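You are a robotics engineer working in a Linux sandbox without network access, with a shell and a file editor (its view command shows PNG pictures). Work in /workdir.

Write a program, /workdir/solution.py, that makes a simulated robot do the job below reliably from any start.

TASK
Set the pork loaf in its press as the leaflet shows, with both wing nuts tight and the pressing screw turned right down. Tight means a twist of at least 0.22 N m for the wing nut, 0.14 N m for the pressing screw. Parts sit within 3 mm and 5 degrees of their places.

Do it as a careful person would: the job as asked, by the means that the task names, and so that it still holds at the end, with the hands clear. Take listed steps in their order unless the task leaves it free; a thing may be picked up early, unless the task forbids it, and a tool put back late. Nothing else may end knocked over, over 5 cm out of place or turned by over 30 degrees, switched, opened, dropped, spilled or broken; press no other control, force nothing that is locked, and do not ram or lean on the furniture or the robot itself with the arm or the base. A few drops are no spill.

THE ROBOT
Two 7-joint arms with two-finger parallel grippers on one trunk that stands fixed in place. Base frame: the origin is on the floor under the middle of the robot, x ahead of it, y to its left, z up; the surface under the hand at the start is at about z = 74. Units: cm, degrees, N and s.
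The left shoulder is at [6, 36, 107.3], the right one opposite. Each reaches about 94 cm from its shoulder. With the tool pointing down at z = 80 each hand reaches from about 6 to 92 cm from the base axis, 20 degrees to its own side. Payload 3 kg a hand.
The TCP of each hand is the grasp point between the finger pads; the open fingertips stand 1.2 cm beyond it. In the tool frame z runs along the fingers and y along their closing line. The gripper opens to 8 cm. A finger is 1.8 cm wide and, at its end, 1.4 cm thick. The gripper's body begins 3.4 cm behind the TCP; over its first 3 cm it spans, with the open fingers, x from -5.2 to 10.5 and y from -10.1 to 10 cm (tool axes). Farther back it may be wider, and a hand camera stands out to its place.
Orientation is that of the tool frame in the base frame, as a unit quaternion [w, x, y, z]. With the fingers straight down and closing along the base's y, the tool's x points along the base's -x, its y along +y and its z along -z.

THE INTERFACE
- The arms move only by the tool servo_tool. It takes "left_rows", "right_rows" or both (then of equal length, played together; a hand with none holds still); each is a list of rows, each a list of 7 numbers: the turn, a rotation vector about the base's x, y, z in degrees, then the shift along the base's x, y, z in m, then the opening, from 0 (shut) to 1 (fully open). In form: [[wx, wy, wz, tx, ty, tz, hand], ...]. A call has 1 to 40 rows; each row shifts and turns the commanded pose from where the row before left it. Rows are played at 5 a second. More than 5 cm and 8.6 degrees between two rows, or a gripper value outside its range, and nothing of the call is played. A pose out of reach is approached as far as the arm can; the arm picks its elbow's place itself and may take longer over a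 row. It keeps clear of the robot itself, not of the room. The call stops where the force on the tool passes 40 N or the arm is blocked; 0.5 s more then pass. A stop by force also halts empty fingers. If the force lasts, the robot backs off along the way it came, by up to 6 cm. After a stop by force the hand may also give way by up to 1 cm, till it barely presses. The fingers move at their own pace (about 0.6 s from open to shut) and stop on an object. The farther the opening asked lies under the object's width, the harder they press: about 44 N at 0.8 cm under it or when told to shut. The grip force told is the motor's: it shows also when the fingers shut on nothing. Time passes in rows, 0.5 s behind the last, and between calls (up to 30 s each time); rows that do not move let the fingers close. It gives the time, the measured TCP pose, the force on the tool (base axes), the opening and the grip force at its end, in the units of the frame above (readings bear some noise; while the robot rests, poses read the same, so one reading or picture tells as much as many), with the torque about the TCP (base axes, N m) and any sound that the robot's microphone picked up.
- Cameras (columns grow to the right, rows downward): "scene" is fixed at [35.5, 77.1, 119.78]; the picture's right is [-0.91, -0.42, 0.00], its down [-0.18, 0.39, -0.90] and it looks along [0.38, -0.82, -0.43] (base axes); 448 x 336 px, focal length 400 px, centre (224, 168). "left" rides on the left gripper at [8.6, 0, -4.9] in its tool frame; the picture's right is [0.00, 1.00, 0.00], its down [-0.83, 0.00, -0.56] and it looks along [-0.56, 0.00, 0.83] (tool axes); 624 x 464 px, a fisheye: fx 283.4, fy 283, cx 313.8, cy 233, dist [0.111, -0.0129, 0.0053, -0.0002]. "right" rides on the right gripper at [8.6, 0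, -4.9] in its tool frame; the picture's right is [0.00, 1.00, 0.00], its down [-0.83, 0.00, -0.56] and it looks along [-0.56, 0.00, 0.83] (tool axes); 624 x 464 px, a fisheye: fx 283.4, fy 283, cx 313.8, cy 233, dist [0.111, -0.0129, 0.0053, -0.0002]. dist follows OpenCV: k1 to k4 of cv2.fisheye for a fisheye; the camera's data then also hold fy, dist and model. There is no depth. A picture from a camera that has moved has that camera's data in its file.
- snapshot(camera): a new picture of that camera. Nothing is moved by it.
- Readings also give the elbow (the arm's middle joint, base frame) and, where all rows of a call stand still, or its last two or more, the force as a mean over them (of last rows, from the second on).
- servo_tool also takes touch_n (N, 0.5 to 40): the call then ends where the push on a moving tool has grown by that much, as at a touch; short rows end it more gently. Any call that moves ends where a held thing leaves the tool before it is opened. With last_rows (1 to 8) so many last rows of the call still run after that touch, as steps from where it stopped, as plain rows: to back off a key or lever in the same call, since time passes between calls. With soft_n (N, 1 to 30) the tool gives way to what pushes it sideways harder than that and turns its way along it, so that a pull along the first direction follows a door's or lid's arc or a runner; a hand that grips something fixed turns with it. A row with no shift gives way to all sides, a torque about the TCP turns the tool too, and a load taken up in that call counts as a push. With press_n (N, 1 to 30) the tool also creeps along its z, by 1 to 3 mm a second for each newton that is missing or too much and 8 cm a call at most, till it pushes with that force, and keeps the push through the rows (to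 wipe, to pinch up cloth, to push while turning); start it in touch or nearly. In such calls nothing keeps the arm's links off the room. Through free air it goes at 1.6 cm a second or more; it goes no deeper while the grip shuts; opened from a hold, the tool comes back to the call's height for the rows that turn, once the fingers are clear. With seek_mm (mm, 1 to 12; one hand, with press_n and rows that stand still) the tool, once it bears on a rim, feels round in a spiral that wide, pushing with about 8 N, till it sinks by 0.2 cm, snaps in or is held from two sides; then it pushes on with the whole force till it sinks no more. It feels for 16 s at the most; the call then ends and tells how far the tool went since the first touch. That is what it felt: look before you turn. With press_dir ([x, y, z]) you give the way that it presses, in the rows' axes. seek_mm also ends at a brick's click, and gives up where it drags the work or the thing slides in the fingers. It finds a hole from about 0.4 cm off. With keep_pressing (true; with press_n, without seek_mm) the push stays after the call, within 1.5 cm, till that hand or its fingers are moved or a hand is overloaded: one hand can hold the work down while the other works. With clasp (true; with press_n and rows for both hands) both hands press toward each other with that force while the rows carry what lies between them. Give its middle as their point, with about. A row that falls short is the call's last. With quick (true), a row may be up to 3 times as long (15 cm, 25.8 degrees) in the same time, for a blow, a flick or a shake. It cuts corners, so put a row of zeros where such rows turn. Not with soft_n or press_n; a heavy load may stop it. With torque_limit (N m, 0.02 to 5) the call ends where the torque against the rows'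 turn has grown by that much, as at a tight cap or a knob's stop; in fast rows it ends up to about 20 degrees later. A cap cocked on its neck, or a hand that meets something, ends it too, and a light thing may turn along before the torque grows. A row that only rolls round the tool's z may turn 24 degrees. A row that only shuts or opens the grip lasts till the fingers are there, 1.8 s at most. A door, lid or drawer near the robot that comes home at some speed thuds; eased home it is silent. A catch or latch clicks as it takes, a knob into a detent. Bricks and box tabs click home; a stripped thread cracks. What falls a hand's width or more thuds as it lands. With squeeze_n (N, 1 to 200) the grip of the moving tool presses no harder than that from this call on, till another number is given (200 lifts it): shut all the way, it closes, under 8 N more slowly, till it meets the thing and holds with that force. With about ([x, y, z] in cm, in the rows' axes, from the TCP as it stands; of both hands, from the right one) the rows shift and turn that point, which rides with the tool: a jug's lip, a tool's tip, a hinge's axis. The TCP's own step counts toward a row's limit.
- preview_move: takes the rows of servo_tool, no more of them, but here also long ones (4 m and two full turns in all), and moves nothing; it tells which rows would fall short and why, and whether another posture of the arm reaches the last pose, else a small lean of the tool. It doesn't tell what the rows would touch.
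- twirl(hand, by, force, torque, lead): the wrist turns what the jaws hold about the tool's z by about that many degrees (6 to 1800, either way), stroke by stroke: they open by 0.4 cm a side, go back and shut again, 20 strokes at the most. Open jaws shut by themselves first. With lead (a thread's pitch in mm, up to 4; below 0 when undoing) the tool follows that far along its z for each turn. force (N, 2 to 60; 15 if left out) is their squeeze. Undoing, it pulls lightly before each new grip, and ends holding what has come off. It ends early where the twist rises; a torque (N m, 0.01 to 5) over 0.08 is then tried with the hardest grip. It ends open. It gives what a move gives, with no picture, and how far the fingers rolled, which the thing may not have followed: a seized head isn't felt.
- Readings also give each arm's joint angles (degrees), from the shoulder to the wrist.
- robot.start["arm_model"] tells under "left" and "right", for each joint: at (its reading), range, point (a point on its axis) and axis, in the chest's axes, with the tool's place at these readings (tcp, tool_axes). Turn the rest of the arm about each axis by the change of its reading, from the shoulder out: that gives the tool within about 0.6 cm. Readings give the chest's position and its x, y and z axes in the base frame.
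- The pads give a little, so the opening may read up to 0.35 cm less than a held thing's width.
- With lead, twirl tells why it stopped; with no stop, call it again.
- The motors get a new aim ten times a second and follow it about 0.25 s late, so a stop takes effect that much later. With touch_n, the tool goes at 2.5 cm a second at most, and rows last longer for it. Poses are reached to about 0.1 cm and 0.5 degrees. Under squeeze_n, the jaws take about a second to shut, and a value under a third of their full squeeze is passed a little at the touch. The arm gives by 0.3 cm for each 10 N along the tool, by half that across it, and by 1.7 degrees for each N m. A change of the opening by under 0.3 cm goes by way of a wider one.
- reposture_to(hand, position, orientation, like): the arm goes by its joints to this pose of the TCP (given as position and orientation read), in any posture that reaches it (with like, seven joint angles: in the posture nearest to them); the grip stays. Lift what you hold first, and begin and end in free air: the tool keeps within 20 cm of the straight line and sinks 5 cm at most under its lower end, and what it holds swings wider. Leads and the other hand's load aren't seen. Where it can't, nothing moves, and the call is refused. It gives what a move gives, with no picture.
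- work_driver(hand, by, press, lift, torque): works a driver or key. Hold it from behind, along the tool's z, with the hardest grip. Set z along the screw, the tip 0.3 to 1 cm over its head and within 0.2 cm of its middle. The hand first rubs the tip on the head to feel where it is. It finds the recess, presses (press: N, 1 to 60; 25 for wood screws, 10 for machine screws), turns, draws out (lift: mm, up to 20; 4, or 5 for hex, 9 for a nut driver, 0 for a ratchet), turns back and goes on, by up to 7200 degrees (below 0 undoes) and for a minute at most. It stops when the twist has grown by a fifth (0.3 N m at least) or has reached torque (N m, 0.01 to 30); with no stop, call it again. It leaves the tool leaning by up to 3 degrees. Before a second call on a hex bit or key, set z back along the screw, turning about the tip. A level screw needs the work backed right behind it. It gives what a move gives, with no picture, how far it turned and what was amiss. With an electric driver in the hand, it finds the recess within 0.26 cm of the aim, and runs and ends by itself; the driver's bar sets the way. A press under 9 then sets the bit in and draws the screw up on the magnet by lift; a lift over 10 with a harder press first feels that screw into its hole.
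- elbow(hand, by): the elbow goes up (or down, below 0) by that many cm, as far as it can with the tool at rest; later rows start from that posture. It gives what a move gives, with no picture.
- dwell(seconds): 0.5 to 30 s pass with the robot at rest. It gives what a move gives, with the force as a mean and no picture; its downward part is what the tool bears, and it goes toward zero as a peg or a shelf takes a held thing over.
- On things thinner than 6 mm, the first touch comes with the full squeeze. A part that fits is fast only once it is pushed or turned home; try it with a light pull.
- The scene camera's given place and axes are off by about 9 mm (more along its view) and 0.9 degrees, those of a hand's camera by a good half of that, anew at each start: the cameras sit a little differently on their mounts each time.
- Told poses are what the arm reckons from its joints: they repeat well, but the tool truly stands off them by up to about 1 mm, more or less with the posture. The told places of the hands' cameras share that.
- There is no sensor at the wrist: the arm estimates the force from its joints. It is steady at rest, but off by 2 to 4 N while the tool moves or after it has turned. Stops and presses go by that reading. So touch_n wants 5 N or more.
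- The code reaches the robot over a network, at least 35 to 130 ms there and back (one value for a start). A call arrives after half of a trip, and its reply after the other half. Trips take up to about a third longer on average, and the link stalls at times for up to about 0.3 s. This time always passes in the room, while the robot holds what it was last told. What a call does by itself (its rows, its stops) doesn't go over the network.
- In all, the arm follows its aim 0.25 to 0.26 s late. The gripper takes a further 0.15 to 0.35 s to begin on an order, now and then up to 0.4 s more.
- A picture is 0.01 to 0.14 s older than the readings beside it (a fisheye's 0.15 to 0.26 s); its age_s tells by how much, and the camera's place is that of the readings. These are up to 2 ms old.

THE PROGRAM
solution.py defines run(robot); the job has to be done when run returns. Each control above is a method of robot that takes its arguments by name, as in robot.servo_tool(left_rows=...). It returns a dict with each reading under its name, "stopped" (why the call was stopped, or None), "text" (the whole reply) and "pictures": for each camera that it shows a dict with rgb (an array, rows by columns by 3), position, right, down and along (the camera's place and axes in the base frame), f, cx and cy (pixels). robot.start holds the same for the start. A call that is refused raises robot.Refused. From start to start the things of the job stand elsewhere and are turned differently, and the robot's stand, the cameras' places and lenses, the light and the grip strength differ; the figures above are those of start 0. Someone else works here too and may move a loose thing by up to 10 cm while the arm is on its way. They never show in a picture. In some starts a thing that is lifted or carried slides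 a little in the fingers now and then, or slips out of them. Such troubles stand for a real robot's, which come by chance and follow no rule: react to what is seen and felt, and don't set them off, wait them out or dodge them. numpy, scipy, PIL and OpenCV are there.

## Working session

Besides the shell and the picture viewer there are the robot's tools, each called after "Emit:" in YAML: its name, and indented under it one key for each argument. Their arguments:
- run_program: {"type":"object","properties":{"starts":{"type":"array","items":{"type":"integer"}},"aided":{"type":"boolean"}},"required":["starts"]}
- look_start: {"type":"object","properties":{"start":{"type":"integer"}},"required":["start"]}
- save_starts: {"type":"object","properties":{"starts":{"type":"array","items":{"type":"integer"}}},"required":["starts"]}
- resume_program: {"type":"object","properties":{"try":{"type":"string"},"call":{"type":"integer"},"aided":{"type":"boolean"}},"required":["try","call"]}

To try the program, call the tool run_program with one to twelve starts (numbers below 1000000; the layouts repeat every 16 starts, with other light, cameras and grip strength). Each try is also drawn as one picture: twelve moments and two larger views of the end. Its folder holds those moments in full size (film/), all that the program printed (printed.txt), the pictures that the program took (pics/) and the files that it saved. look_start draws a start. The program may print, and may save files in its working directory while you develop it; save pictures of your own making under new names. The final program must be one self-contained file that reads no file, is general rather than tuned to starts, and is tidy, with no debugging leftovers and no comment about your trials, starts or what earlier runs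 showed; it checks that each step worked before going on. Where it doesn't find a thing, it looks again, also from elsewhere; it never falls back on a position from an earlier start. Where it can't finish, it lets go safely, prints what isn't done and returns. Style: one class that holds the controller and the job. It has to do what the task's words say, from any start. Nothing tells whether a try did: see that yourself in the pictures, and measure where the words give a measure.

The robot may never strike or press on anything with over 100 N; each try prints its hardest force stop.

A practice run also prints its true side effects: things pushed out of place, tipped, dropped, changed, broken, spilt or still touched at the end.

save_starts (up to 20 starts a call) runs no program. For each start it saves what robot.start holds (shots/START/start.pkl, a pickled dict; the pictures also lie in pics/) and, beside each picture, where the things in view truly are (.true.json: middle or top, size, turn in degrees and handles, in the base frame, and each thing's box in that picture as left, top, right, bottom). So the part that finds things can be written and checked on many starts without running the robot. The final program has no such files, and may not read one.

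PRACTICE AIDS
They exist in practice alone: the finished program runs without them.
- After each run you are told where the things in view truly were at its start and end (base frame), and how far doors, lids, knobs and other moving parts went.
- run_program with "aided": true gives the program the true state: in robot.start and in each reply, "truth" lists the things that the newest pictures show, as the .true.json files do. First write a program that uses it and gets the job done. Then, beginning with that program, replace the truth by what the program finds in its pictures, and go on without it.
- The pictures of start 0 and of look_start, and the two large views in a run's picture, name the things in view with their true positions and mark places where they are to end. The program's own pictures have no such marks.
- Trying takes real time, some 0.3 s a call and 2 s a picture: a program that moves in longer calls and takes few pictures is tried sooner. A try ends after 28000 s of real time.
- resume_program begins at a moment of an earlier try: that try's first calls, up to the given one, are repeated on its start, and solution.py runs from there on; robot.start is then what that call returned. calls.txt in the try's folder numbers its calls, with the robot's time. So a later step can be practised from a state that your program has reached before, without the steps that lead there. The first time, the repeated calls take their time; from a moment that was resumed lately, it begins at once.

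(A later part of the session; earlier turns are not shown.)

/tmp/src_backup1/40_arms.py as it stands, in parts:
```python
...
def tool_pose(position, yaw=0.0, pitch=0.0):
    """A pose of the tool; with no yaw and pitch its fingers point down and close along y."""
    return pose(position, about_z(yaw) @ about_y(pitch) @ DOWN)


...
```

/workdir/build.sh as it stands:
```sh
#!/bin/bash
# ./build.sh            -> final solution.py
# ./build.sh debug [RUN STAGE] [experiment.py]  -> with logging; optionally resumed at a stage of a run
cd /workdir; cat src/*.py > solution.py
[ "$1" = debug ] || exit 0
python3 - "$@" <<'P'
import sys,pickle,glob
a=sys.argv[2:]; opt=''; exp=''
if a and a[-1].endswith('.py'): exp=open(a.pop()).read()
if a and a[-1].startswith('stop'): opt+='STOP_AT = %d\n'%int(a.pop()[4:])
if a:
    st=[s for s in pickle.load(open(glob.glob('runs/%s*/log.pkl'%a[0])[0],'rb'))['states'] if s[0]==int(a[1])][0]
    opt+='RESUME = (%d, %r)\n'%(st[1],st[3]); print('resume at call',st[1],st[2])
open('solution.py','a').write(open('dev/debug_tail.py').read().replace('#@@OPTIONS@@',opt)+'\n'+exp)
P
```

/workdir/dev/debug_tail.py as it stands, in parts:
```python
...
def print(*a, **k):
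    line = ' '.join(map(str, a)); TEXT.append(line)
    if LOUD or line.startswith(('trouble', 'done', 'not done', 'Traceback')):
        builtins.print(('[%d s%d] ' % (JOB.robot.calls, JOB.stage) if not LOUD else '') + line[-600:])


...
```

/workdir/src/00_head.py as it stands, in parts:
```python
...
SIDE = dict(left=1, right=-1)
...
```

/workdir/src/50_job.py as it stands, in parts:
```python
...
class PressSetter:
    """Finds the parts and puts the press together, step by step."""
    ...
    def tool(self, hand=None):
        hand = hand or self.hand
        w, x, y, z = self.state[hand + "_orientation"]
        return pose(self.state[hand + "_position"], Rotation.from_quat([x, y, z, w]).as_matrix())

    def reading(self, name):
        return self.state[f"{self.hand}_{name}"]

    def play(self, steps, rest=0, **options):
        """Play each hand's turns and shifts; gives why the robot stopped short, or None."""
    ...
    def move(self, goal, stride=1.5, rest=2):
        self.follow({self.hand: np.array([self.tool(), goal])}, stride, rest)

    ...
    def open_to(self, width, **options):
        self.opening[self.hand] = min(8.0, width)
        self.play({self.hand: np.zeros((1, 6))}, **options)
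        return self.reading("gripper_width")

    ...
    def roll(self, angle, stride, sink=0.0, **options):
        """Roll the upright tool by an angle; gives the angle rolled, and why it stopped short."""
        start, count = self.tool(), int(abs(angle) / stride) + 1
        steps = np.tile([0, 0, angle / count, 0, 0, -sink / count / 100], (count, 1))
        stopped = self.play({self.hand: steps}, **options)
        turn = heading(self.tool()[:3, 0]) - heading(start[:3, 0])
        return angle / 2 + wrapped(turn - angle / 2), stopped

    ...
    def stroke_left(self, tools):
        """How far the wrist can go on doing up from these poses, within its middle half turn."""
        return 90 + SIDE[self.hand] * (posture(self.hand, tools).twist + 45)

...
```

```bash
cd /workdir && for r in 018_start16 018_start22; do echo "## $r"; grep -E "ROLL|shut|stage|trouble|tight|torque_limit" runs/$r/log.txt | awk '/stage 9/,0' | sed -E 's/\[([0-9]+) t[0-9]+\] */\1 /; s/stopped in row.*//; s/p\[ *[-0-9.]+ +[-0-9.]+ +/z/' | cut -c1-110; done
```

```text
## 018_start16
151 == stage 9 turn_home nut
155 shut r z90.88] F[1.5 1.3 1.5] Tz0.09 w1.68 G45
156 ROLL -178 -178.6 J7 45 | r z90.84] F[-2.   1.6 -0.2] Tz-0.30 w1.68 
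160 shut r z90.78] F[-0.9  1.1 -0.9] Tz0.02 w1.68 G45
161 ROLL -179 -179.3 J7 45 | r z90.71] F[ 0.1 -0.4  3.8] Tz-0.15 w1.68 
165 shut r z90.74] F[-0.3  1.2 -1. ] Tz-0.05 w1.68 G45
166 ROLL -179 -179.0 J7 44 | r z90.68] F[ 0.9 -1.8  1.8] Tz-0.19 w1.68 
170 shut r z90.73] F[-0.1 -1.9  1.2] Tz-0.03 w1.68 G45
171 ROLL -180 -180.4 J7 44 | r z90.66] F[-1.5 -3.4  0.6] Tz-0.26 w1.68 
175 shut r z90.63] F[-1.9 -2.6  0.8] Tz-0.04 w1.68 G45
176 ROLL -180 -179.8 J7 44 | r z90.57] F[ 4.3 -3.   2.6] Tz-0.06 w1.68 
180 shut r z90.55] F[-0.1 -0.4  0.9] Tz0.07 w1.68 G45
181 ROLL -180 -180.2 J7 45 | r z90.47] F[ 4.2 -0.3 -1.3] Tz-0.10 w1.68 
185 shut r z90.47] F[1.2 2.5 0.2] Tz-0.10 w1.68 G45
186 ROLL -180 -180.0 J7 45 | r z90.42] F[ 0.6 -1.  -0.1] Tz-0.12 w1.68 
190 shut r z90.4 ] F[ 0.   0.2 -0.7] Tz0.17 w1.68 G45
191 ROLL -180 -179.9 J7 45 | r z90.35] F[ 0.  -1.9 -1.1] Tz-0.26 w1.68 
195 shut r z90.31] F[-1.1 -0.7  0.7] Tz-0.06 w1.68 G45
196 ROLL -180 -180.0 J7 45 | r z90.24] F[ 1.  -1.  -0.4] Tz-0.16 w1.68 
200 shut r z90.22] F[ 0.1  0.2 -0.7] Tz0.01 w1.68 G45
201 ROLL -180 -179.9 J7 44 | r z90.14] F[5.5 1.  0.3] Tz-0.28 w1.68 
205 shut r z90.24] F[ 0.1 -0.7 -0.6] Tz0.01 w1.68 G44
206 ROLL -180 -180.0 J7 44 | r z90.17] F[1.1 0.5 2.2] Tz-0.17 w1.68 
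210 shut r z90.12] F[-1.4 -2.1  0.5] Tz-0.09 w1.68 G45
211 ROLL -180 -180.3 J7 44 | r z90.08] F[-1.6 -3.1  2.5] Tz-0.12 w1.68 
215 shut r z90.15] F[0.9 2.4 0.8] Tz0.15 w1.68 G45
216 play {'torque_limit': 0.45} r z90.14] F[-0.3  0.9  0.5] Tz-0.10 w1.65 
216 ROLL -180 -69.4 J7 -59 | r z90.14] F[-0.3  0.9  0.5] Tz-0.10 w1.65 STOP
217 ROLL -2 -1.6 J7 -58 | r z90.14] F[-0.8 -0.8 -0.9] Tz0.31 w1.65 
218 ROLL -1 -0.9 J7 -57 | r z90.14] F[ 0.9 -0.3 -0.9] Tz0.44 w1.68 
219 ROLL -1 -0.8 J7 -56 | r z90.14] F[-0.7 -1.9  0.7] Tz0.59 w1.68 
222 tight nut left 0.06
222 == stage 10 install nut
227 shut r z76.06] F[-1.   0.2  0.8] Tz-0.09 w4.05 G45
237 == stage 11 turn_home nut
241 shut r z90.91] F[ 2.9  2.4 -0.2] Tz-0.01 w1.68 G44
242 ROLL -179 -179.6 J7 43 | r z90.84] F[5.5 0.6 0.5] Tz-0.27 w1.68 
246 shut r z90.78] F[ 0.3 -0.2 -0.5] Tz-0.10 w1.68 G45
247 ROLL -179 -178.7 J7 44 | r z90.71] F[ 2.8 -2.   0.7] Tz-0.15 w1.68 
251 shut r z90.72] F[ 0.1 -0.9 -0.4] Tz0.15 w1.68 G45
252 ROLL -180 -180.2 J7 43 | r z90.64] F[ 3.1 -1.9  1.3] Tz-0.24 w1.68 
256 shut r z90.61] F[-0.4  0.9  0. ] Tz-0.14 w1.68 G45
257 ROLL -180 -180.7 J7 44 | r z90.54] F[ 3.5 -1.5  2.1] Tz-0.12 w1.68 
261 shut r z90.69] F[ 1.2 -2.   1.3] Tz0.08 w1.68 G45
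262 ROLL -179 -179.6 J7 44 | r z90.6 ] F[-1.7  1.5  1.6] Tz-0.17 w1.68 
266 shut r z90.54] F[-1.5  0.3 -1.4] Tz0.13 w1.68 G45
267 ROLL -179 -179.4 J7 43 | r z90.49] F[ 1.  -2.4  1.5] Tz-0.29 w1.68 
271 shut r z90.48] F[0.1 0.8 1.5] Tz-0.03 w1.68 G45
272 ROLL -180 -180.9 J7 44 | r z90.41] F[ 4.9  0.8 -0.4] Tz-0.23 w1.68 
276 shut r z90.47] F[-0.7 -2.8 -0.6] Tz-0.11 w1.68 G45
277 ROLL -180 -179.7 J7 44 | r z90.41] F[ 3.9 -1.2  2.8] Tz-0.14 w1.68 
281 shut r z90.44] F[ 0.1  0.9 -0.5] Tz-0.09 w1.68 G45
282 ROLL -179 -179.7 J7 44 | r z90.36] F[4.1 1.7 0.4] Tz-0.13 w1.68 
286 shut r z90.41] F[ 0.7 -1.   0.2] Tz0.07 w1.68 G45
287 ROLL -180 -180.6 J7 45 | r z90.38] F[-0.6 -1.3  2.1] Tz-0.26 w1.68 
291 shut r z90.26] F[0.5 0.4 1.5] Tz0.01 w1.68 G45
292 ROLL -180 -180.1 J7 45 | r z90.2 ] F[-0.1 -3.3  2.5] Tz-0.17 w1.68 
296 shut r z90.17] F[ 0.   1.1 -1.5] Tz-0.02 w1.68 G45
297 ROLL -179 -179.5 J7 44 | r z90.11] F[ 3.7 -0.7  0.2] Tz-0.27 w1.68 
301 shut r z90.12] F[ 1.  -2.3  1.1] Tz-0.04 w1.68 G45
302 play {'torque_limit': 0.45} r z90.12] F[-0.7  1.   1.3] Tz0.05 w1.59 
302 ROLL -180 -53.5 J7 -73 | r z90.12] F[-0.7  1.   1.3] Tz0.05 w1.59 STOP
303 ROLL -2 -1.7 J7 -72 | r z90.12] F[ 0.2  0.7 -0.4] Tz0.32 w1.59 
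304 ROLL -1 -1.1 J7 -70 | r z90.12] F[2.2 1.9 0. ] Tz0.38 w1.62 
305 ROLL -1 -1.1 J7 -70 | r z90.12] F[-0.9  0.1  1.1] Tz0.39 w1.62 
306 ROLL -1 -1.1 J7 -68 | r z90.11] F[2.  2.  0.3] Tz0.25 w1.62 
307 ROLL -1 -0.7 J7 -68 | r z90.11] F[-0.8  0.   0.6] Tz0.36 w1.62 
308 ROLL -1 -1.1 J7 -67 | r z90.11] F[-1.3  0.9  0.2] Tz0.33 w1.62 
309 ROLL -1 -1.1 J7 -66 | r z90.11] F[ 1.4  2.2 -0.3] Tz0.39 w1.65 
310 ROLL -1 -1.0 J7 -65 | r z90.11] F[ 1.1  1.4 -0.9] Tz0.43 w1.65 
311 ROLL -1 -1.1 J7 -64 | r z90.11] F[ 2.1  1.2 -0.3] Tz0.41 w1.65 
312 ROLL -1 -0.9 J7 -63 | r z90.11] F[1.2 1.5 0.2] Tz0.47 w1.65 
313 ROLL -1 -0.7 J7 -62 | r z90.11] F[0.8 1.4 0.9] Tz0.45 w1.65 
314 ROLL -1 -0.9 J7 -62 | r z90.11] F[ 1.4  0.9 -0.1] Tz0.43 w1.65 
315 ROLL -1 -1.1 J7 -60 | r z90.11] F[ 1.7 -0.4  0.5] Tz0.49 w1.65 
316 ROLL -1 -0.8 J7 -60 | r z90.11] F[-1.  -1.   1.8] Tz0.73 w1.65 
319 tight nut left 0.14
319 == stage 12 install screw
324 shut r z75.66] F[-0.8  0.5 -0.1] Tz0.00 w5.10 G45
336 shut r z75.39] F[ 0.2 -0.4  4.3] Tz-0.07 w5.13 G45
348 shut r z75.57] F[0.  0.4 0.3] Tz-0.19 w5.13 G45
360 == stage 13 turn_home screw
364 shut r z92.7 ] F[-0.2  1.5  1. ] Tz0.04 w1.32 G45
365 ROLL -29 -29.0 J7 50 | r z92.69] F[ 0.2  1.4 -0.6] Tz0.02 w1.32 
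369 shut r z92.62] F[0.6 4.2 0.1] Tz0.22 w1.32 G45
370 ROLL -179 -179.4 J7 50 | r z92.54] F[-3.   1.  -0.5] Tz-0.21 w1.32 
374 shut r z92.58] F[ 1.   0.7 -0.7] Tz-0.06 w1.32 G45
375 ROLL -179 -179.5 J7 49 | r z92.53] F[-3.8  0.7  3. ] Tz0.00 w1.32 
379 shut r z92.55] F[ 0.1  0.8 -0.8] Tz-0.03 w1.32 G45
380 ROLL -180 -180.8 J7 49 | r z92.47] F[-3.3  0.1  3.3] Tz-0.13 w1.32 
384 shut r z92.34] F[-0.6 -1.8  1.2] Tz0.09 w1.32 G45
385 ROLL -180 -180.6 J7 50 | r z92.28] F[ 3.3 -2.1 -0.4] Tz-0.18 w1.32 
389 shut r z92.28] F[-1.5 -2.1 -0.8] Tz-0.01 w1.32 G45
390 ROLL -179 -179.5 J7 49 | r z92.21] F[ 4.9 -1.9  1.5] Tz-0.28 w1.32 
394 shut r z92.25] F[-0.6 -1.   0.8] Tz-0.11 w1.32 G45
395 ROLL -179 -179.8 J7 48 | r z92.16] F[-4.3 -4.9  1.2] Tz-0.11 w1.32 
399 shut r z92.24] F[-0.3  0.2 -0.3] Tz0.12 w1.32 G46
400 ROLL -179 -179.5 J7 47 | r z92.18] F[-1.9 -0.7  3.8] Tz-0.23 w1.32 
404 shut r z92.16] F[-0.2 -1.5 -0.3] Tz-0.16 w1.32 G46
405 ROLL -179 -179.4 J7 47 | r z92.09] F[ 1.  -0.5  3.3] Tz-0.06 w1.32 
409 shut r z92.1 ] F[0.3 1.  0.1] Tz-0.05 w1.32 G45
410 ROLL -180 -180.2 J7 47 | r z92.02] F[-0.8 -0.6  1.1] Tz-0.22 w1.32 
414 shut r z91.99] F[1.  0.2 0.3] Tz0.12 w1.32 G45
415 ROLL -180 -180.4 J7 48 | r z91.91] F[-1.   1.   1.2] Tz-0.18 w1.32 
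419 shut r z91.94] F[-0.7  1.3  0.6] Tz0.06 w1.32 G45
420 ROLL -180 -179.7 J7 47 | r z91.85] F[ 3.8 -2.4 -0.6] Tz-0.22 w1.32 
424 shut r z91.77] F[ 0.3 -1.2 -1. ] Tz-0.03 w1.32 G45
425 play {'torque_limit': 0.45} r z91.72] F[2.2 0.3 1.5] Tz0.28 w1.32 
425 ROLL -180 -152.3 J7 21 | r z91.72] F[2.2 0.3 1.5] Tz0.28 w1.32 STOP
426 ROLL -1 -0.4 J7 22 | r z91.72] F[3.3 2.3 2.5] Tz0.59 w1.32 
429 tight screw left -0.09
429 == stage 14 park
done: the loaf is in the press, and the nuts and the screw are tight
## 018_start22
200 == stage 9 turn_home nut
204 shut r z90.87] F[-0.3 -0.2 -0.4] Tz0.18 w1.70 G28
205 play {'torque_limit': 0.45} r z90.84] F[ 3.6 -2.6  0.1] Tz0.32 w1.70 
205 ROLL -184 -110.3 J7 -31 | r z90.84] F[ 3.6 -2.6  0.1] Tz0.32 w1.70 STOP
206 ROLL -1 -0.8 J7 -30 | r z90.84] F[ 4.  -2.5  0.2] Tz0.35 w1.70 
207 ROLL -1 -1.0 J7 -29 | r z90.84] F[ 3.6 -1.9 -1.6] Tz0.27 w1.70 
208 ROLL -1 -0.9 J7 -28 | r z90.84] F[ 4.9 -1.9  0.3] Tz0.32 w1.70 
209 ROLL -1 -0.9 J7 -27 | r z90.84] F[ 3.5 -2.1  1.2] Tz0.31 w1.70 
210 ROLL -1 -1.0 J7 -26 | r z90.84] F[ 3.5 -1.7  1.4] Tz0.33 w1.70 
211 ROLL -1 -1.3 J7 -25 | r z90.84] F[ 3.9 -1.3  1.7] Tz0.36 w1.70 
212 ROLL -1 -1.0 J7 -24 | r z90.84] F[ 4.5 -2.2  1.1] Tz0.36 w1.70 
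213 ROLL -1 -0.9 J7 -23 | r z90.84] F[ 4.8 -2.7  0.6] Tz0.44 w1.70 
214 ROLL -1 -1.0 J7 -22 | r z90.84] F[ 4.  -2.9  0.1] Tz0.46 w1.70 
215 ROLL -1 -0.9 J7 -22 | r z90.84] F[ 3.7 -3.5 -0.3] Tz0.42 w1.70 
216 ROLL -1 -1.0 J7 -21 | r z90.84] F[ 3.7 -3.1  0.1] Tz0.37 w1.70 
217 ROLL -1 -0.9 J7 -20 | r z90.84] F[ 4.2 -2.6  0.3] Tz0.35 w1.70 
218 ROLL -1 -1.0 J7 -19 | r z90.84] F[ 4.9 -2.6  0.4] Tz0.44 w1.70 
219 ROLL -1 -1.0 J7 -18 | r z90.84] F[ 4.3 -2.8  0.5] Tz0.41 w1.70 
220 ROLL -1 -1.0 J7 -17 | r z90.84] F[ 4.3 -1.9  1.2] Tz0.33 w1.70 
221 ROLL -1 -1.0 J7 -16 | r z90.84] F[ 5.1 -1.1  0.4] Tz0.31 w1.70 
222 ROLL -1 -1.2 J7 -15 | r z90.83] F[ 4.9 -1.7 -0.9] Tz0.38 w1.70 
223 ROLL -1 -1.0 J7 -14 | r z90.83] F[ 4.7 -2.6 -0.4] Tz0.33 w1.70 
224 ROLL -1 -1.0 J7 -13 | r z90.83] F[ 5.4 -2.3 -0.7] Tz0.30 w1.70 
225 ROLL -1 -1.0 J7 -12 | r z90.83] F[ 5.1 -1.2  0. ] Tz0.28 w1.70 
226 ROLL -1 -1.0 J7 -11 | r z90.83] F[ 4.8 -2.   1.3] Tz0.34 w1.70 
227 ROLL -1 -1.0 J7 -10 | r z90.83] F[ 4.9 -3.   1. ] Tz0.31 w1.70 
228 ROLL -1 -1.1 J7 -9 | r z90.83] F[ 5.6 -2.9  0.5] Tz0.42 w1.70 
229 ROLL -1 -1.0 J7 -8 | r z90.83] F[ 5.4 -2.6  0.8] Tz0.40 w1.70 
230 ROLL -1 -0.9 J7 -7 | r z90.83] F[ 5.7 -3.6  0.4] Tz0.42 w1.70 
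231 ROLL -1 -1.0 J7 -6 | r z90.83] F[ 5.9 -3.4  1.3] Tz0.44 w1.70 
232 ROLL -1 -1.1 J7 -6 | r z90.83] F[ 5.4 -3.4  0.8] Tz0.42 w1.70 
233 ROLL -1 -0.8 J7 -5 | r z90.83] F[ 5.8 -3.2 -0.2] Tz0.48 w1.70 
234 ROLL -1 -1.1 J7 -4 | r z90.83] F[ 5.9 -3.6  1.1] Tz0.44 w1.70 
235 ROLL -1 -1.0 J7 -3 | r z90.83] F[ 6.3 -3.1  0.8] Tz0.54 w1.70 
trouble: the nut is tight before it is down
267 shut r z90.84] F[-0.1 -0.4 -0.9] Tz0.15 w1.70 G28
268 ROLL -44 -44.2 J7 34 | r z90.83] F[ 2.9 -2.5  0.1] Tz0.17 w1.70 
269 ROLL -1 -0.9 J7 35 | r z90.83] F[ 2.6 -3.2  1. ] Tz0.30 w1.70 
270 ROLL -1 -0.9 J7 36 | r z90.83] F[ 2.6 -2.5 -0.6] Tz0.20 w1.70 
271 ROLL -1 -1.0 J7 37 | r z90.83] F[ 2.7 -2.7 -0.3] Tz0.24 w1.70 
272 ROLL -1 -0.9 J7 38 | r z90.83] F[ 3.9 -2.9 -0.3] Tz0.24 w1.70 
273 ROLL -1 -1.0 J7 38 | r z90.83] F[ 4.2 -2.7 -0.9] Tz0.31 w1.70 
274 ROLL -1 -1.3 J7 40 | r z90.83] F[ 3.4 -3.7  0. ] Tz0.36 w1.70 
275 ROLL -1 -0.8 J7 41 | r z90.83] F[ 3.5 -4.6 -0.8] Tz0.30 w1.70 
276 ROLL -1 -1.1 J7 42 | r z90.83] F[ 3.4 -3.1 -0.9] Tz0.36 w1.70 
277 ROLL -1 -0.9 J7 42 | r z90.83] F[ 3.4 -2.7 -0.7] Tz0.27 w1.70 
278 ROLL -1 -1.0 J7 43 | r z90.83] F[ 3.1 -3.5  0.3] Tz0.19 w1.70 
279 ROLL -1 -0.9 J7 44 | r z90.83] F[ 3.7 -3.  -0.9] Tz0.16 w1.70 
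280 ROLL -1 -0.9 J7 45 | r z90.83] F[ 4.2 -2.4 -0.8] Tz0.19 w1.70 
281 ROLL -1 -1.1 J7 46 | r z90.83] F[ 3.  -1.8 -0.4] Tz0.20 w1.70 
282 ROLL -1 -0.9 J7 47 | r z90.82] F[ 3.2 -2.7 -1. ] Tz0.14 w1.70 
286 shut r z90.79] F[-2.1  4.8  1.5] Tz-0.69 w1.70 G28
287 play {'torque_limit': 0.45} r z90.76] F[ 1.8 -2.6 -1.4] Tz0.42 w1.70 
287 ROLL -166 -92.9 J7 -34 | r z90.76] F[ 1.8 -2.6 -1.4] Tz0.42 w1.70 STOP
288 ROLL -1 -1.0 J7 -33 | r z90.76] F[ 1.2 -2.2 -2.2] Tz0.49 w1.70 
289 ROLL -1 -1.0 J7 -32 | r z90.76] F[ 1.1 -2.2 -0.7] Tz0.43 w1.70 
290 ROLL -1 -0.9 J7 -32 | r z90.76] F[ 1.4 -2.1 -1.3] Tz0.41 w1.70 
291 ROLL -1 -0.9 J7 -31 | r z90.76] F[ 1.9 -2.3 -1.2] Tz0.45 w1.70 
292 ROLL -1 -1.0 J7 -30 | r z90.76] F[ 1.5 -1.  -1.3] Tz0.47 w1.70 
293 ROLL -1 -1.0 J7 -29 | r z90.76] F[ 2.4 -2.5 -1.2] Tz0.48 w1.70 
trouble: the nut is tight before it is down
325 shut r z90.76] F[-1.2  2.2  0.2] Tz-0.05 w1.70 G28
326 play {'torque_limit': 0.45} r z90.75] F[ 2.  -2.2  0.8] Tz0.49 w1.70 
326 ROLL -70 -58.0 J7 21 | r z90.75] F[ 2.  -2.2  0.8] Tz0.49 w1.70 STOP
327 ROLL -1 -1.0 J7 22 | r z90.75] F[ 2.5 -2.8  0.3] Tz0.60 w1.70 
trouble: the nut is tight before it is down
359 shut r z90.74] F[1.5 0.5 0.1] Tz0.10 w1.70 G28
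360 play {'torque_limit': 0.45} r z90.69] F[ 3.3 -5.8 -1.4] Tz0.32 w1.70 
360 ROLL -191 -148.1 J7 -14 | r z90.69] F[ 3.3 -5.8 -1.4] Tz0.32 w1.70 STOP
361 ROLL -1 -0.9 J7 -13 | r z90.69] F[ 3.7 -5.7 -1.2] Tz0.32 w1.70 
362 ROLL -1 -1.1 J7 -12 | r z90.69] F[ 3.3 -5.4 -1.2] Tz0.41 w1.70 
363 ROLL -1 -0.8 J7 -12 | r z90.69] F[ 4.  -6.4 -2.7] Tz0.49 w1.70 
364 ROLL -1 -1.1 J7 -10 | r z90.69] F[ 3.3 -5.5 -2.4] Tz0.46 w1.70 
trouble: the nut is tight before it is down
trouble: the right arm did not get where it was sent
trouble: the right arm did not get where it was sent
trouble: the right arm did not get where it was sent
trouble: the right arm did not get where it was sent
trouble: the right arm did not get where it was sent
not done: tighten the nut; put the nut in place; tighten the nut; put the screw in place; tighten the screw; m
```

```bash
cd /workdir
cat > dev/x_bias.py <<'E'
LOUD = True
def EXPERIMENT(job):
    job.play = lambda *a, **k: PressSetter.play(job, *a, **k)
    job.roll = lambda *a, **k: PressSetter.roll(job, *a, **k)
    tz = lambda: job.reading('wrist_torque')[2]
    for hand in ('right',):
        job.hand = hand
        job.move(tool_pose((64, 8 * SIDE[hand], 104)), 4)
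        job.roll(180 - job.stroke_left(job.tool()), 23)
        for rep in range(2):
            out = []
            for k in range(6):
                job.roll(-30, 15)
                out.append(tz())
            print(hand, 'fwd30', np.array(out), 'J7 %.0f' % job.reading('joint angles')[6])
            out = []
            for k in range(4):
                job.roll(-1, 7, rest=2); out.append(tz())
            print(hand, 'fwd1 ', np.array(out))
            out = []
            for k in range(4):
                job.play({hand: np.zeros((1, 6))}); out.append(tz())
            for k in range(3):
                job.play({hand: np.zeros((8, 6))}); out.append(tz())
            job.open_to(0); out.append(tz()); job.open_to(5.6); out.append(tz())
            print(hand, 'still 1111 888 shut open', np.array(out))
            if rep == 0: print({k: v for k, v in job.state.items() if 'torque' in k or 'mean' in k})
            job.roll(190, 23); out = [tz()]
            for a in (-0.5, -0.5, -1, -1, -3):
                job.roll(a, 7, rest=2); out.append(tz())
            print(hand, 'back, fwd .5 .5 1 1 3', np.array(out))
    job.play({hand: np.zeros((8, 6))})
    print(job.state['text'][-590:])
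E
./build.sh debug dev/x_bias.py
```

```text
(no output)
```

Emit:
run_program:
  starts: [16,19,22,20]

```text
start 16: the program ran to its end; ended at 70 s after 53 calls; force stops 0; side effects: none; picture: runs/019_start16/film.png
truly, at the start (base frame, cm): press foot middle [63.9, -1.8, 82.0], turned 24.0 degrees; steel mould middle [75.9, 24.0, 79.3], turned 18.0 degrees; wrapped pork loaf middle [80.3, 35.5, 78.7], turned -158.0 degrees; press plunger middle [56.0, 35.2, 75.9], turned 47.0 degrees; cross bar middle [72.0, -24.6, 75.4], turned 90.0 degrees; spacer tube middle [64.5, 17.9, 80.8], turned -90.0 degrees; spacer tube middle [76.4, 18.0, 80.8], turned -90.0 degrees; wing nut middle [55.6, -27.4, 75.1], turned 36.0 degrees; wing nut middle [71.8, -37.3, 75.9], turned -168.0 degrees; pressing screw middle [63.4, -13.5, 75.4], turned 152.0 degrees; bamboo board middle [70.4, 28.5, 75.9], turned -90.0 degrees; bamboo board middle [71.0, -31.0, 75.7], turned -90.0 degrees
truly, at the end (base frame, cm): press foot middle [63.9, -1.8, 82.0], turned 24.0 degrees; steel mould middle [75.9, 24.0, 79.3], turned 18.0 degrees; wrapped pork loaf middle [80.3, 35.5, 78.7], turned -158.0 degrees; press plunger middle [56.0, 35.2, 75.9], turned 47.0 degrees; cross bar middle [72.0, -24.6, 75.4], turned 90.0 degrees; spacer tube middle [64.5, 17.9, 80.8], turned -90.0 degrees; spacer tube middle [76.4, 18.0, 80.8], turned -90.0 degrees; wing nut middle [55.6, -27.4, 75.1], turned 36.0 degrees; wing nut middle [71.8, -37.3, 75.9], turned -168.0 degrees; pressing screw middle [63.4, -13.5, 75.4], turned 152.0 degrees; bamboo board middle [70.4, 28.5, 75.9], turned -90.0 degrees; bamboo board middle [71.0, -31.0, 75.7], turned -90.0 degrees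; leaflet middle [102.2, 0.3, 87.3], turned -85.0 degrees
right fwd30 [0.15 0.19 0.17 0.09 0.04 0.  ] J7 47
right fwd1  [-0.05 -0.03 -0.03 -0.07]
[20 t26]    shut r p[ 64.02  -7.97 104.03] F[-0.7 -0.3  1.2] Tz-0.05 w0.00 G35
right still 1111 888 shut open [-0.08 -0.08 -0.08 -0.08 -0.08 -0.08 -0.07 -0.05 -0.05]
{'left_mean force': [0.12, 0.08, -0.76], 'left_wrist_torque': [-0.09, -0.03, 0.07], 'right_mean force': [-0.76, -0.32, 1.26], 'right_wrist_torque': [0.09, 0.0, -0.05]}
right back, fwd .5 .5 1 1 3 [0.26 0.28 0.25 0.22 0.22 0.23]
right fwd30 [ 0.16  0.15  0.07  0.12 -0.05 -0.08] J7 47
right fwd1  [-0.07 -0.07 -0.07 -0.1 ]
[45 t58]    shut r p[ 63.96  -7.92 104.03] F[-0.5  0.5  1.3] Tz-0.12 w0.00 G33
right still 1111 888 shut open [-0.1  -0.11 -0.13 -0.12 -0.11 -0.11 -0.12 -0.12 -0.12]
right back, fwd .5 .5 1 1 3 [0.01 0.06 0.06 0.07 0.07 0.11]
-0.8, 4.1, 131.1, 0.0, 49.7, 11.9]
left_elbow: [13.61, 34.31, 139.01]
right_position: [64.0, -7.92, 104.01]
right_orientation: [0.002, 0.986, -0.167, -0.001]
right_wrist_force: [-1.7, 1.7, 0.4]
right_mean force: [-1.99, 1.51, 0.47]
right_wrist_torque: [-0.15, -0.46, 0.12]
right_gripper_width: 5.64
right_grasp_force: 0.0
right_joint angles: [1.1, 20.4, 28.2, 98.4, -10.6, 64.0, -128.3]
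right_elbow: [23.69, -31.79, 134.39]
right joints allow a turn about the tool's z of: [250.0, -100.0]
chest position: [-0.01, -0.01, 107.3]
chest axes: [[1.0, 0.0, 0.0], [0.0, 1.0, 0.0], [0.0, 0.0, 1.0]]
[53 t70] end, cpu 0

start 19: the program ran to its end; ended at 71 s after 53 calls; force stops 0; side effects: none; picture: runs/019_start19/film.png
truly, at the start (base frame, cm): press foot middle [63.6, -1.2, 82.0], turned -87.0 degrees; steel mould middle [79.9, 26.3, 79.3], turned -35.0 degrees; wrapped pork loaf middle [82.8, 40.5, 78.7], turned -155.0 degrees; press plunger middle [62.4, 33.6, 76.3], turned -147.0 degrees; cross bar middle [55.4, -33.8, 75.1], turned 126.0 degrees; spacer tube middle [66.2, 17.9, 80.8], turned -86.0 degrees; spacer tube middle [78.2, 18.7, 80.8], turned -86.0 degrees; wing nut middle [69.6, -34.1, 75.9], turned -154.0 degrees; wing nut middle [68.0, -47.7, 75.9], turned -102.0 degrees; pressing screw middle [54.7, -19.8, 77.0], turned 168.0 degrees; bamboo board middle [71.5, 28.8, 75.9], turned -86.0 degrees; bamboo board middle [70.4, -33.9, 75.7], turned -80.0 degrees; leaflet middle [97.9, -4.7, 87.3], turned -92.0 degrees
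truly, at the end (base frame, cm): press foot middle [63.6, -1.2, 82.0], turned -87.0 degrees; steel mould middle [79.9, 26.3, 79.3], turned -35.0 degrees; wrapped pork loaf middle [82.8, 40.5, 78.7], turned -155.0 degrees; press plunger middle [62.4, 33.6, 76.3], turned -147.0 degrees; cross bar middle [55.4, -33.8, 75.1], turned 126.0 degrees; spacer tube middle [66.2, 17.9, 80.8], turned -86.0 degrees; spacer tube middle [78.2, 18.7, 80.8], turned -86.0 degrees; wing nut middle [69.6, -34.1, 75.9], turned -154.0 degrees; wing nut middle [68.0, -47.7, 75.9], turned -102.0 degrees; pressing screw middle [54.7, -19.8, 77.0], turned 168.0 degrees; bamboo board middle [71.5, 28.8, 75.9], turned -86.0 degrees; bamboo board middle [70.4, -33.9, 75.7], turned -80.0 degrees; leaflet middle [97.9, -4.7, 87.3], turned -92.0 degrees
right fwd30 [-0.22 -0.15 -0.04 -0.05 -0.15 -0.08] J7 47
right fwd1  [-0.12 -0.08 -0.03 -0.11]
[20 t27]    shut r p[ 64.    -8.02 104.  ] F[0.3 0.6 0.1] Tz0.16 w0.00 G29
right still 1111 888 shut open [-0.1  -0.14 -0.08 -0.08 -0.01  0.01  0.12  0.16  0.19]
{'left_mean force': [0.34, 1.12, -0.34], 'left_wrist_torque': [-0.14, 0.12, 0.1], 'right_mean force': [0.33, 0.7, 0.11], 'right_wrist_torque': [0.04, 0.08, 0.19]}
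right back, fwd .5 .5 1 1 3 [-0.2  -0.3  -0.45 -0.2  -0.16 -0.25]
right fwd30 [-0.07 -0.2  -0.1  -0.13 -0.05 -0.17] J7 46
right fwd1  [-0.04 -0.14  0.01  0.17]
[45 t59]    shut r p[ 64.01  -7.98 104.01] F[0.4 0.3 0.1] Tz-0.05 w0.00 G27
right still 1111 888 shut open [ 0.19  0.17  0.16  0.08  0.13  0.16  0.02 -0.05 -0.07]
right back, fwd .5 .5 1 1 3 [-0.12 -0.17 -0.34 -0.18 -0.18 -0.29]
14.9, 4.1, 104.6, -1.2, 60.5, 16.2]
left_elbow: [21.6, 32.19, 135.68]
right_position: [63.98, -7.97, 104.03]
right_orientation: [0.001, 0.986, -0.165, 0.001]
right_wrist_force: [-0.7, 3.5, -4.5]
right_mean force: [-0.67, 3.63, -4.59]
right_wrist_torque: [0.01, 0.22, -0.29]
right_gripper_width: 5.58
right_grasp_force: 0.1
right_joint angles: [0.6, 20.3, 28.7, 98.7, -10.8, 63.8, -128.3]
right_elbow: [23.71, -31.81, 134.41]
right joints allow a turn about the tool's z of: [250.0, -100.0]
chest position: [0.01, 0.01, 107.31]
chest axes: [[1.0, 0.0, 0.0], [0.0, 1.0, 0.0], [0.0, 0.0, 1.0]]
[53 t71] end, cpu 0

start 22: the program ran to its end; ended at 73 s after 53 calls; force stops 0; side effects: none; picture: runs/019_start22/film.png
truly, at the start (base frame, cm): press foot middle [79.8, 8.9, 82.0], turned 95.0 degrees; steel mould middle [56.5, 25.6, 79.0], turned 165.0 degrees; wrapped pork loaf middle [75.9, 39.6, 78.7], turned 81.0 degrees; press plunger middle [82.8, 28.5, 76.3], turned -90.0 degrees; cross bar middle [60.8, -39.8, 74.6], turned -19.0 degrees; spacer tube middle [65.0, 26.5, 80.8], turned -90.0 degrees; spacer tube middle [77.0, 26.5, 80.8], turned -90.0 degrees; wing nut middle [62.5, -15.2, 75.9], turned 142.0 degrees; wing nut middle [54.9, -29.1, 75.1], turned -63.0 degrees; pressing screw middle [63.9, -0.1, 77.0], turned -23.0 degrees; bamboo board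 middle [71.0, -21.0, 75.7], turned -90.0 degrees; bamboo board middle [71.0, 37.0, 75.9], turned -90.0 degrees
truly, at the end (base frame, cm): press foot middle [79.8, 8.9, 82.0], turned 95.0 degrees; steel mould middle [56.5, 25.6, 79.0], turned 165.0 degrees; wrapped pork loaf middle [75.9, 39.6, 78.7], turned 81.0 degrees; press plunger middle [82.8, 28.5, 76.3], turned -90.0 degrees; cross bar middle [60.8, -39.8, 74.6], turned -19.0 degrees; spacer tube middle [65.0, 26.5, 80.8], turned -90.0 degrees; spacer tube middle [77.0, 26.5, 80.8], turned -90.0 degrees; wing nut middle [62.5, -15.2, 75.9], turned 142.0 degrees; wing nut middle [54.9, -29.1, 75.1], turned -63.0 degrees; pressing screw middle [63.9, -0.1, 77.0], turned -23.0 degrees; bamboo board middle [71.0, -21.0, 75.7], turned -90.0 degrees; bamboo board middle [71.0, 37.0, 75.9], turned -90.0 degrees; leaflet middle [98.8, 10.3, 87.3], turned -93.0 degrees
right fwd30 [-0.52 -0.45 -0.29 -0.07  0.    0.13] J7 46
right fwd1  [0.3  0.27 0.3  0.24]
[20 t28]    shut r p[ 64.05  -8.01 104.  ] F[ 1.2 -0.5 -0.3] Tz0.24 w0.00 G21
right still 1111 888 shut open [0.21 0.23 0.21 0.21 0.22 0.23 0.23 0.24 0.24]
{'left_mean force': [1.38, -0.65, -2.86], 'left_wrist_torque': [-0.02, 0.07, -0.02], 'right_mean force': [1.12, -0.59, -0.27], 'right_wrist_torque': [0.06, 0.38, 0.24]}
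right back, fwd .5 .5 1 1 3 [-0.55 -0.6  -0.6  -0.64 -0.54 -0.53]
right fwd30 [-0.56 -0.6  -0.41 -0.31  0.03  0.17] J7 47
right fwd1  [0.19 0.2  0.17 0.21]
[45 t61]    shut r p[ 64.05  -7.98 103.98] F[ 1.5 -0.9 -0.2] Tz0.22 w0.00 G22
right still 1111 888 shut open [0.22 0.23 0.24 0.24 0.26 0.25 0.25 0.22 0.22]
right back, fwd .5 .5 1 1 3 [-0.69 -0.67 -0.73 -0.61 -0.62 -0.69]
.3, -11.5, 6.0, 129.6, 1.3, 61.8, 14.5]
left_elbow: [7.61, 34.89, 139.92]
right_position: [64.03, -8.02, 104.01]
right_orientation: [0.0, 0.986, -0.166, 0.0]
right_wrist_force: [-5.2, 6.9, 2.0]
right_mean force: [-5.35, 6.95, 1.62]
right_wrist_torque: [-0.49, -0.53, -0.67]
right_gripper_width: 5.57
right_grasp_force: 0.1
right_joint angles: [1.2, 20.1, 27.9, 98.7, -10.4, 63.7, -128.6]
right_elbow: [23.59, -31.82, 134.51]
right joints allow a turn about the tool's z of: [250.0, -100.0]
chest position: [0.0, -0.01, 107.33]
chest axes: [[1.0, 0.0, 0.0], [0.0, 1.0, 0.0], [0.0, 0.0, 1.0]]
[53 t73] end, cpu 0

start 20: the program ran to its end; ended at 75 s after 53 calls; force stops 0; side effects: none; picture: runs/019_start20/film.png
truly, at the start (base frame, cm): press foot middle [69.3, 17.2, 82.0], turned -176.0 degrees; steel mould middle [80.2, 47.4, 79.3], turned 38.0 degrees; wrapped pork loaf middle [71.1, 51.5, 78.7], turned -174.0 degrees; press plunger middle [58.5, 36.0, 76.3], turned -179.0 degrees; cross bar middle [58.0, -29.1, 75.2], turned 102.0 degrees; spacer tube middle [64.4, 34.6, 80.8], turned -84.0 degrees; spacer tube middle [76.3, 35.8, 80.8], turned -84.0 degrees; wing nut middle [59.3, 7.7, 75.1], turned -141.0 degrees; wing nut middle [67.4, -24.9, 75.9], turned 17.0 degrees; pressing screw middle [72.8, 2.8, 78.2], turned 168.0 degrees; bamboo board middle [72.8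, -13.5, 75.7], turned -94.0 degrees; bamboo board middle [69.3, 45.6, 75.9], turned -84.0 degrees
truly, at the end (base frame, cm): press foot middle [69.3, 17.2, 82.0], turned -176.0 degrees; steel mould middle [80.2, 47.4, 79.3], turned 38.0 degrees; wrapped pork loaf middle [71.1, 51.5, 78.7], turned -174.0 degrees; press plunger middle [58.5, 36.0, 76.3], turned -179.0 degrees; cross bar middle [58.0, -29.1, 75.2], turned 102.0 degrees; spacer tube middle [64.4, 34.6, 80.8], turned -84.0 degrees; spacer tube middle [76.3, 35.8, 80.8], turned -84.0 degrees; wing nut middle [59.3, 7.7, 75.1], turned -141.0 degrees; wing nut middle [67.4, -24.9, 75.9], turned 17.0 degrees; pressing screw middle [72.8, 2.8, 78.2], turned 168.0 degrees; bamboo board middle [72.8, -13.5, 75.7], turned -94.0 degrees; bamboo board middle [69.3, 45.6, 75.9], turned -84.0 degrees
right fwd30 [-0.1   0.01  0.04  0.03  0.15  0.17] J7 46
right fwd1  [0.14 0.1  0.11 0.14]
[20 t28]    shut r p[ 64.01  -8.05 104.  ] F[ 0.9 -0.1  0.7] Tz0.13 w0.00 G27
right still 1111 888 shut open [0.14 0.12 0.12 0.12 0.12 0.13 0.14 0.13 0.13]
{'left_mean force': [-0.82, -0.31, 0.34], 'left_wrist_torque': [-0.25, 0.05, -0.2], 'right_mean force': [0.83, 0.16, 0.67], 'right_wrist_torque': [-0.03, -0.03, 0.13]}
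right back, fwd .5 .5 1 1 3 [-0.03  0.03  0.07  0.06  0.03  0.07]
right fwd30 [-0.08 -0.09 -0.09  0.03 -0.08  0.01] J7 46
right fwd1  [-0.02 -0.04 -0.01 -0.01]
[45 t62]    shut r p[ 63.98  -8.04 104.  ] F[-0.4 -0.5 -0.2] Tz0.03 w0.00 G18
right still 1111 888 shut open [-0.01  0.02  0.02  0.03  0.04  0.04  0.03  0.03  0.04]
right back, fwd .5 .5 1 1 3 [-0.05 -0.09 -0.09 -0.06 -0.1  -0.19]
 [2.4, -23.4, 1.5, 145.8, 0.7, 57.5, 3.4]
left_elbow: [0.99, 36.0, 139.6]
right_position: [63.95, -8.03, 104.0]
right_orientation: [-0.002, 0.986, -0.166, -0.001]
right_wrist_force: [-0.5, 3.4, 0.8]
right_mean force: [-0.55, 3.42, 0.8]
right_wrist_torque: [-1.11, -0.4, -0.19]
right_gripper_width: 5.61
right_grasp_force: 0.0
right_joint angles: [1.8, 19.9, 27.1, 98.9, -9.7, 63.5, -129.1]
right_elbow: [23.49, -31.69, 134.51]
right joints allow a turn about the tool's z of: [250.0, -100.0]
chest position: [0.0, -0.0, 107.3]
chest axes: [[1.0, 0.0, 0.0], [0.0, 1.0, 0.0], [0.0, 0.0, 1.0]]
[53 t74] end, cpu 0
```

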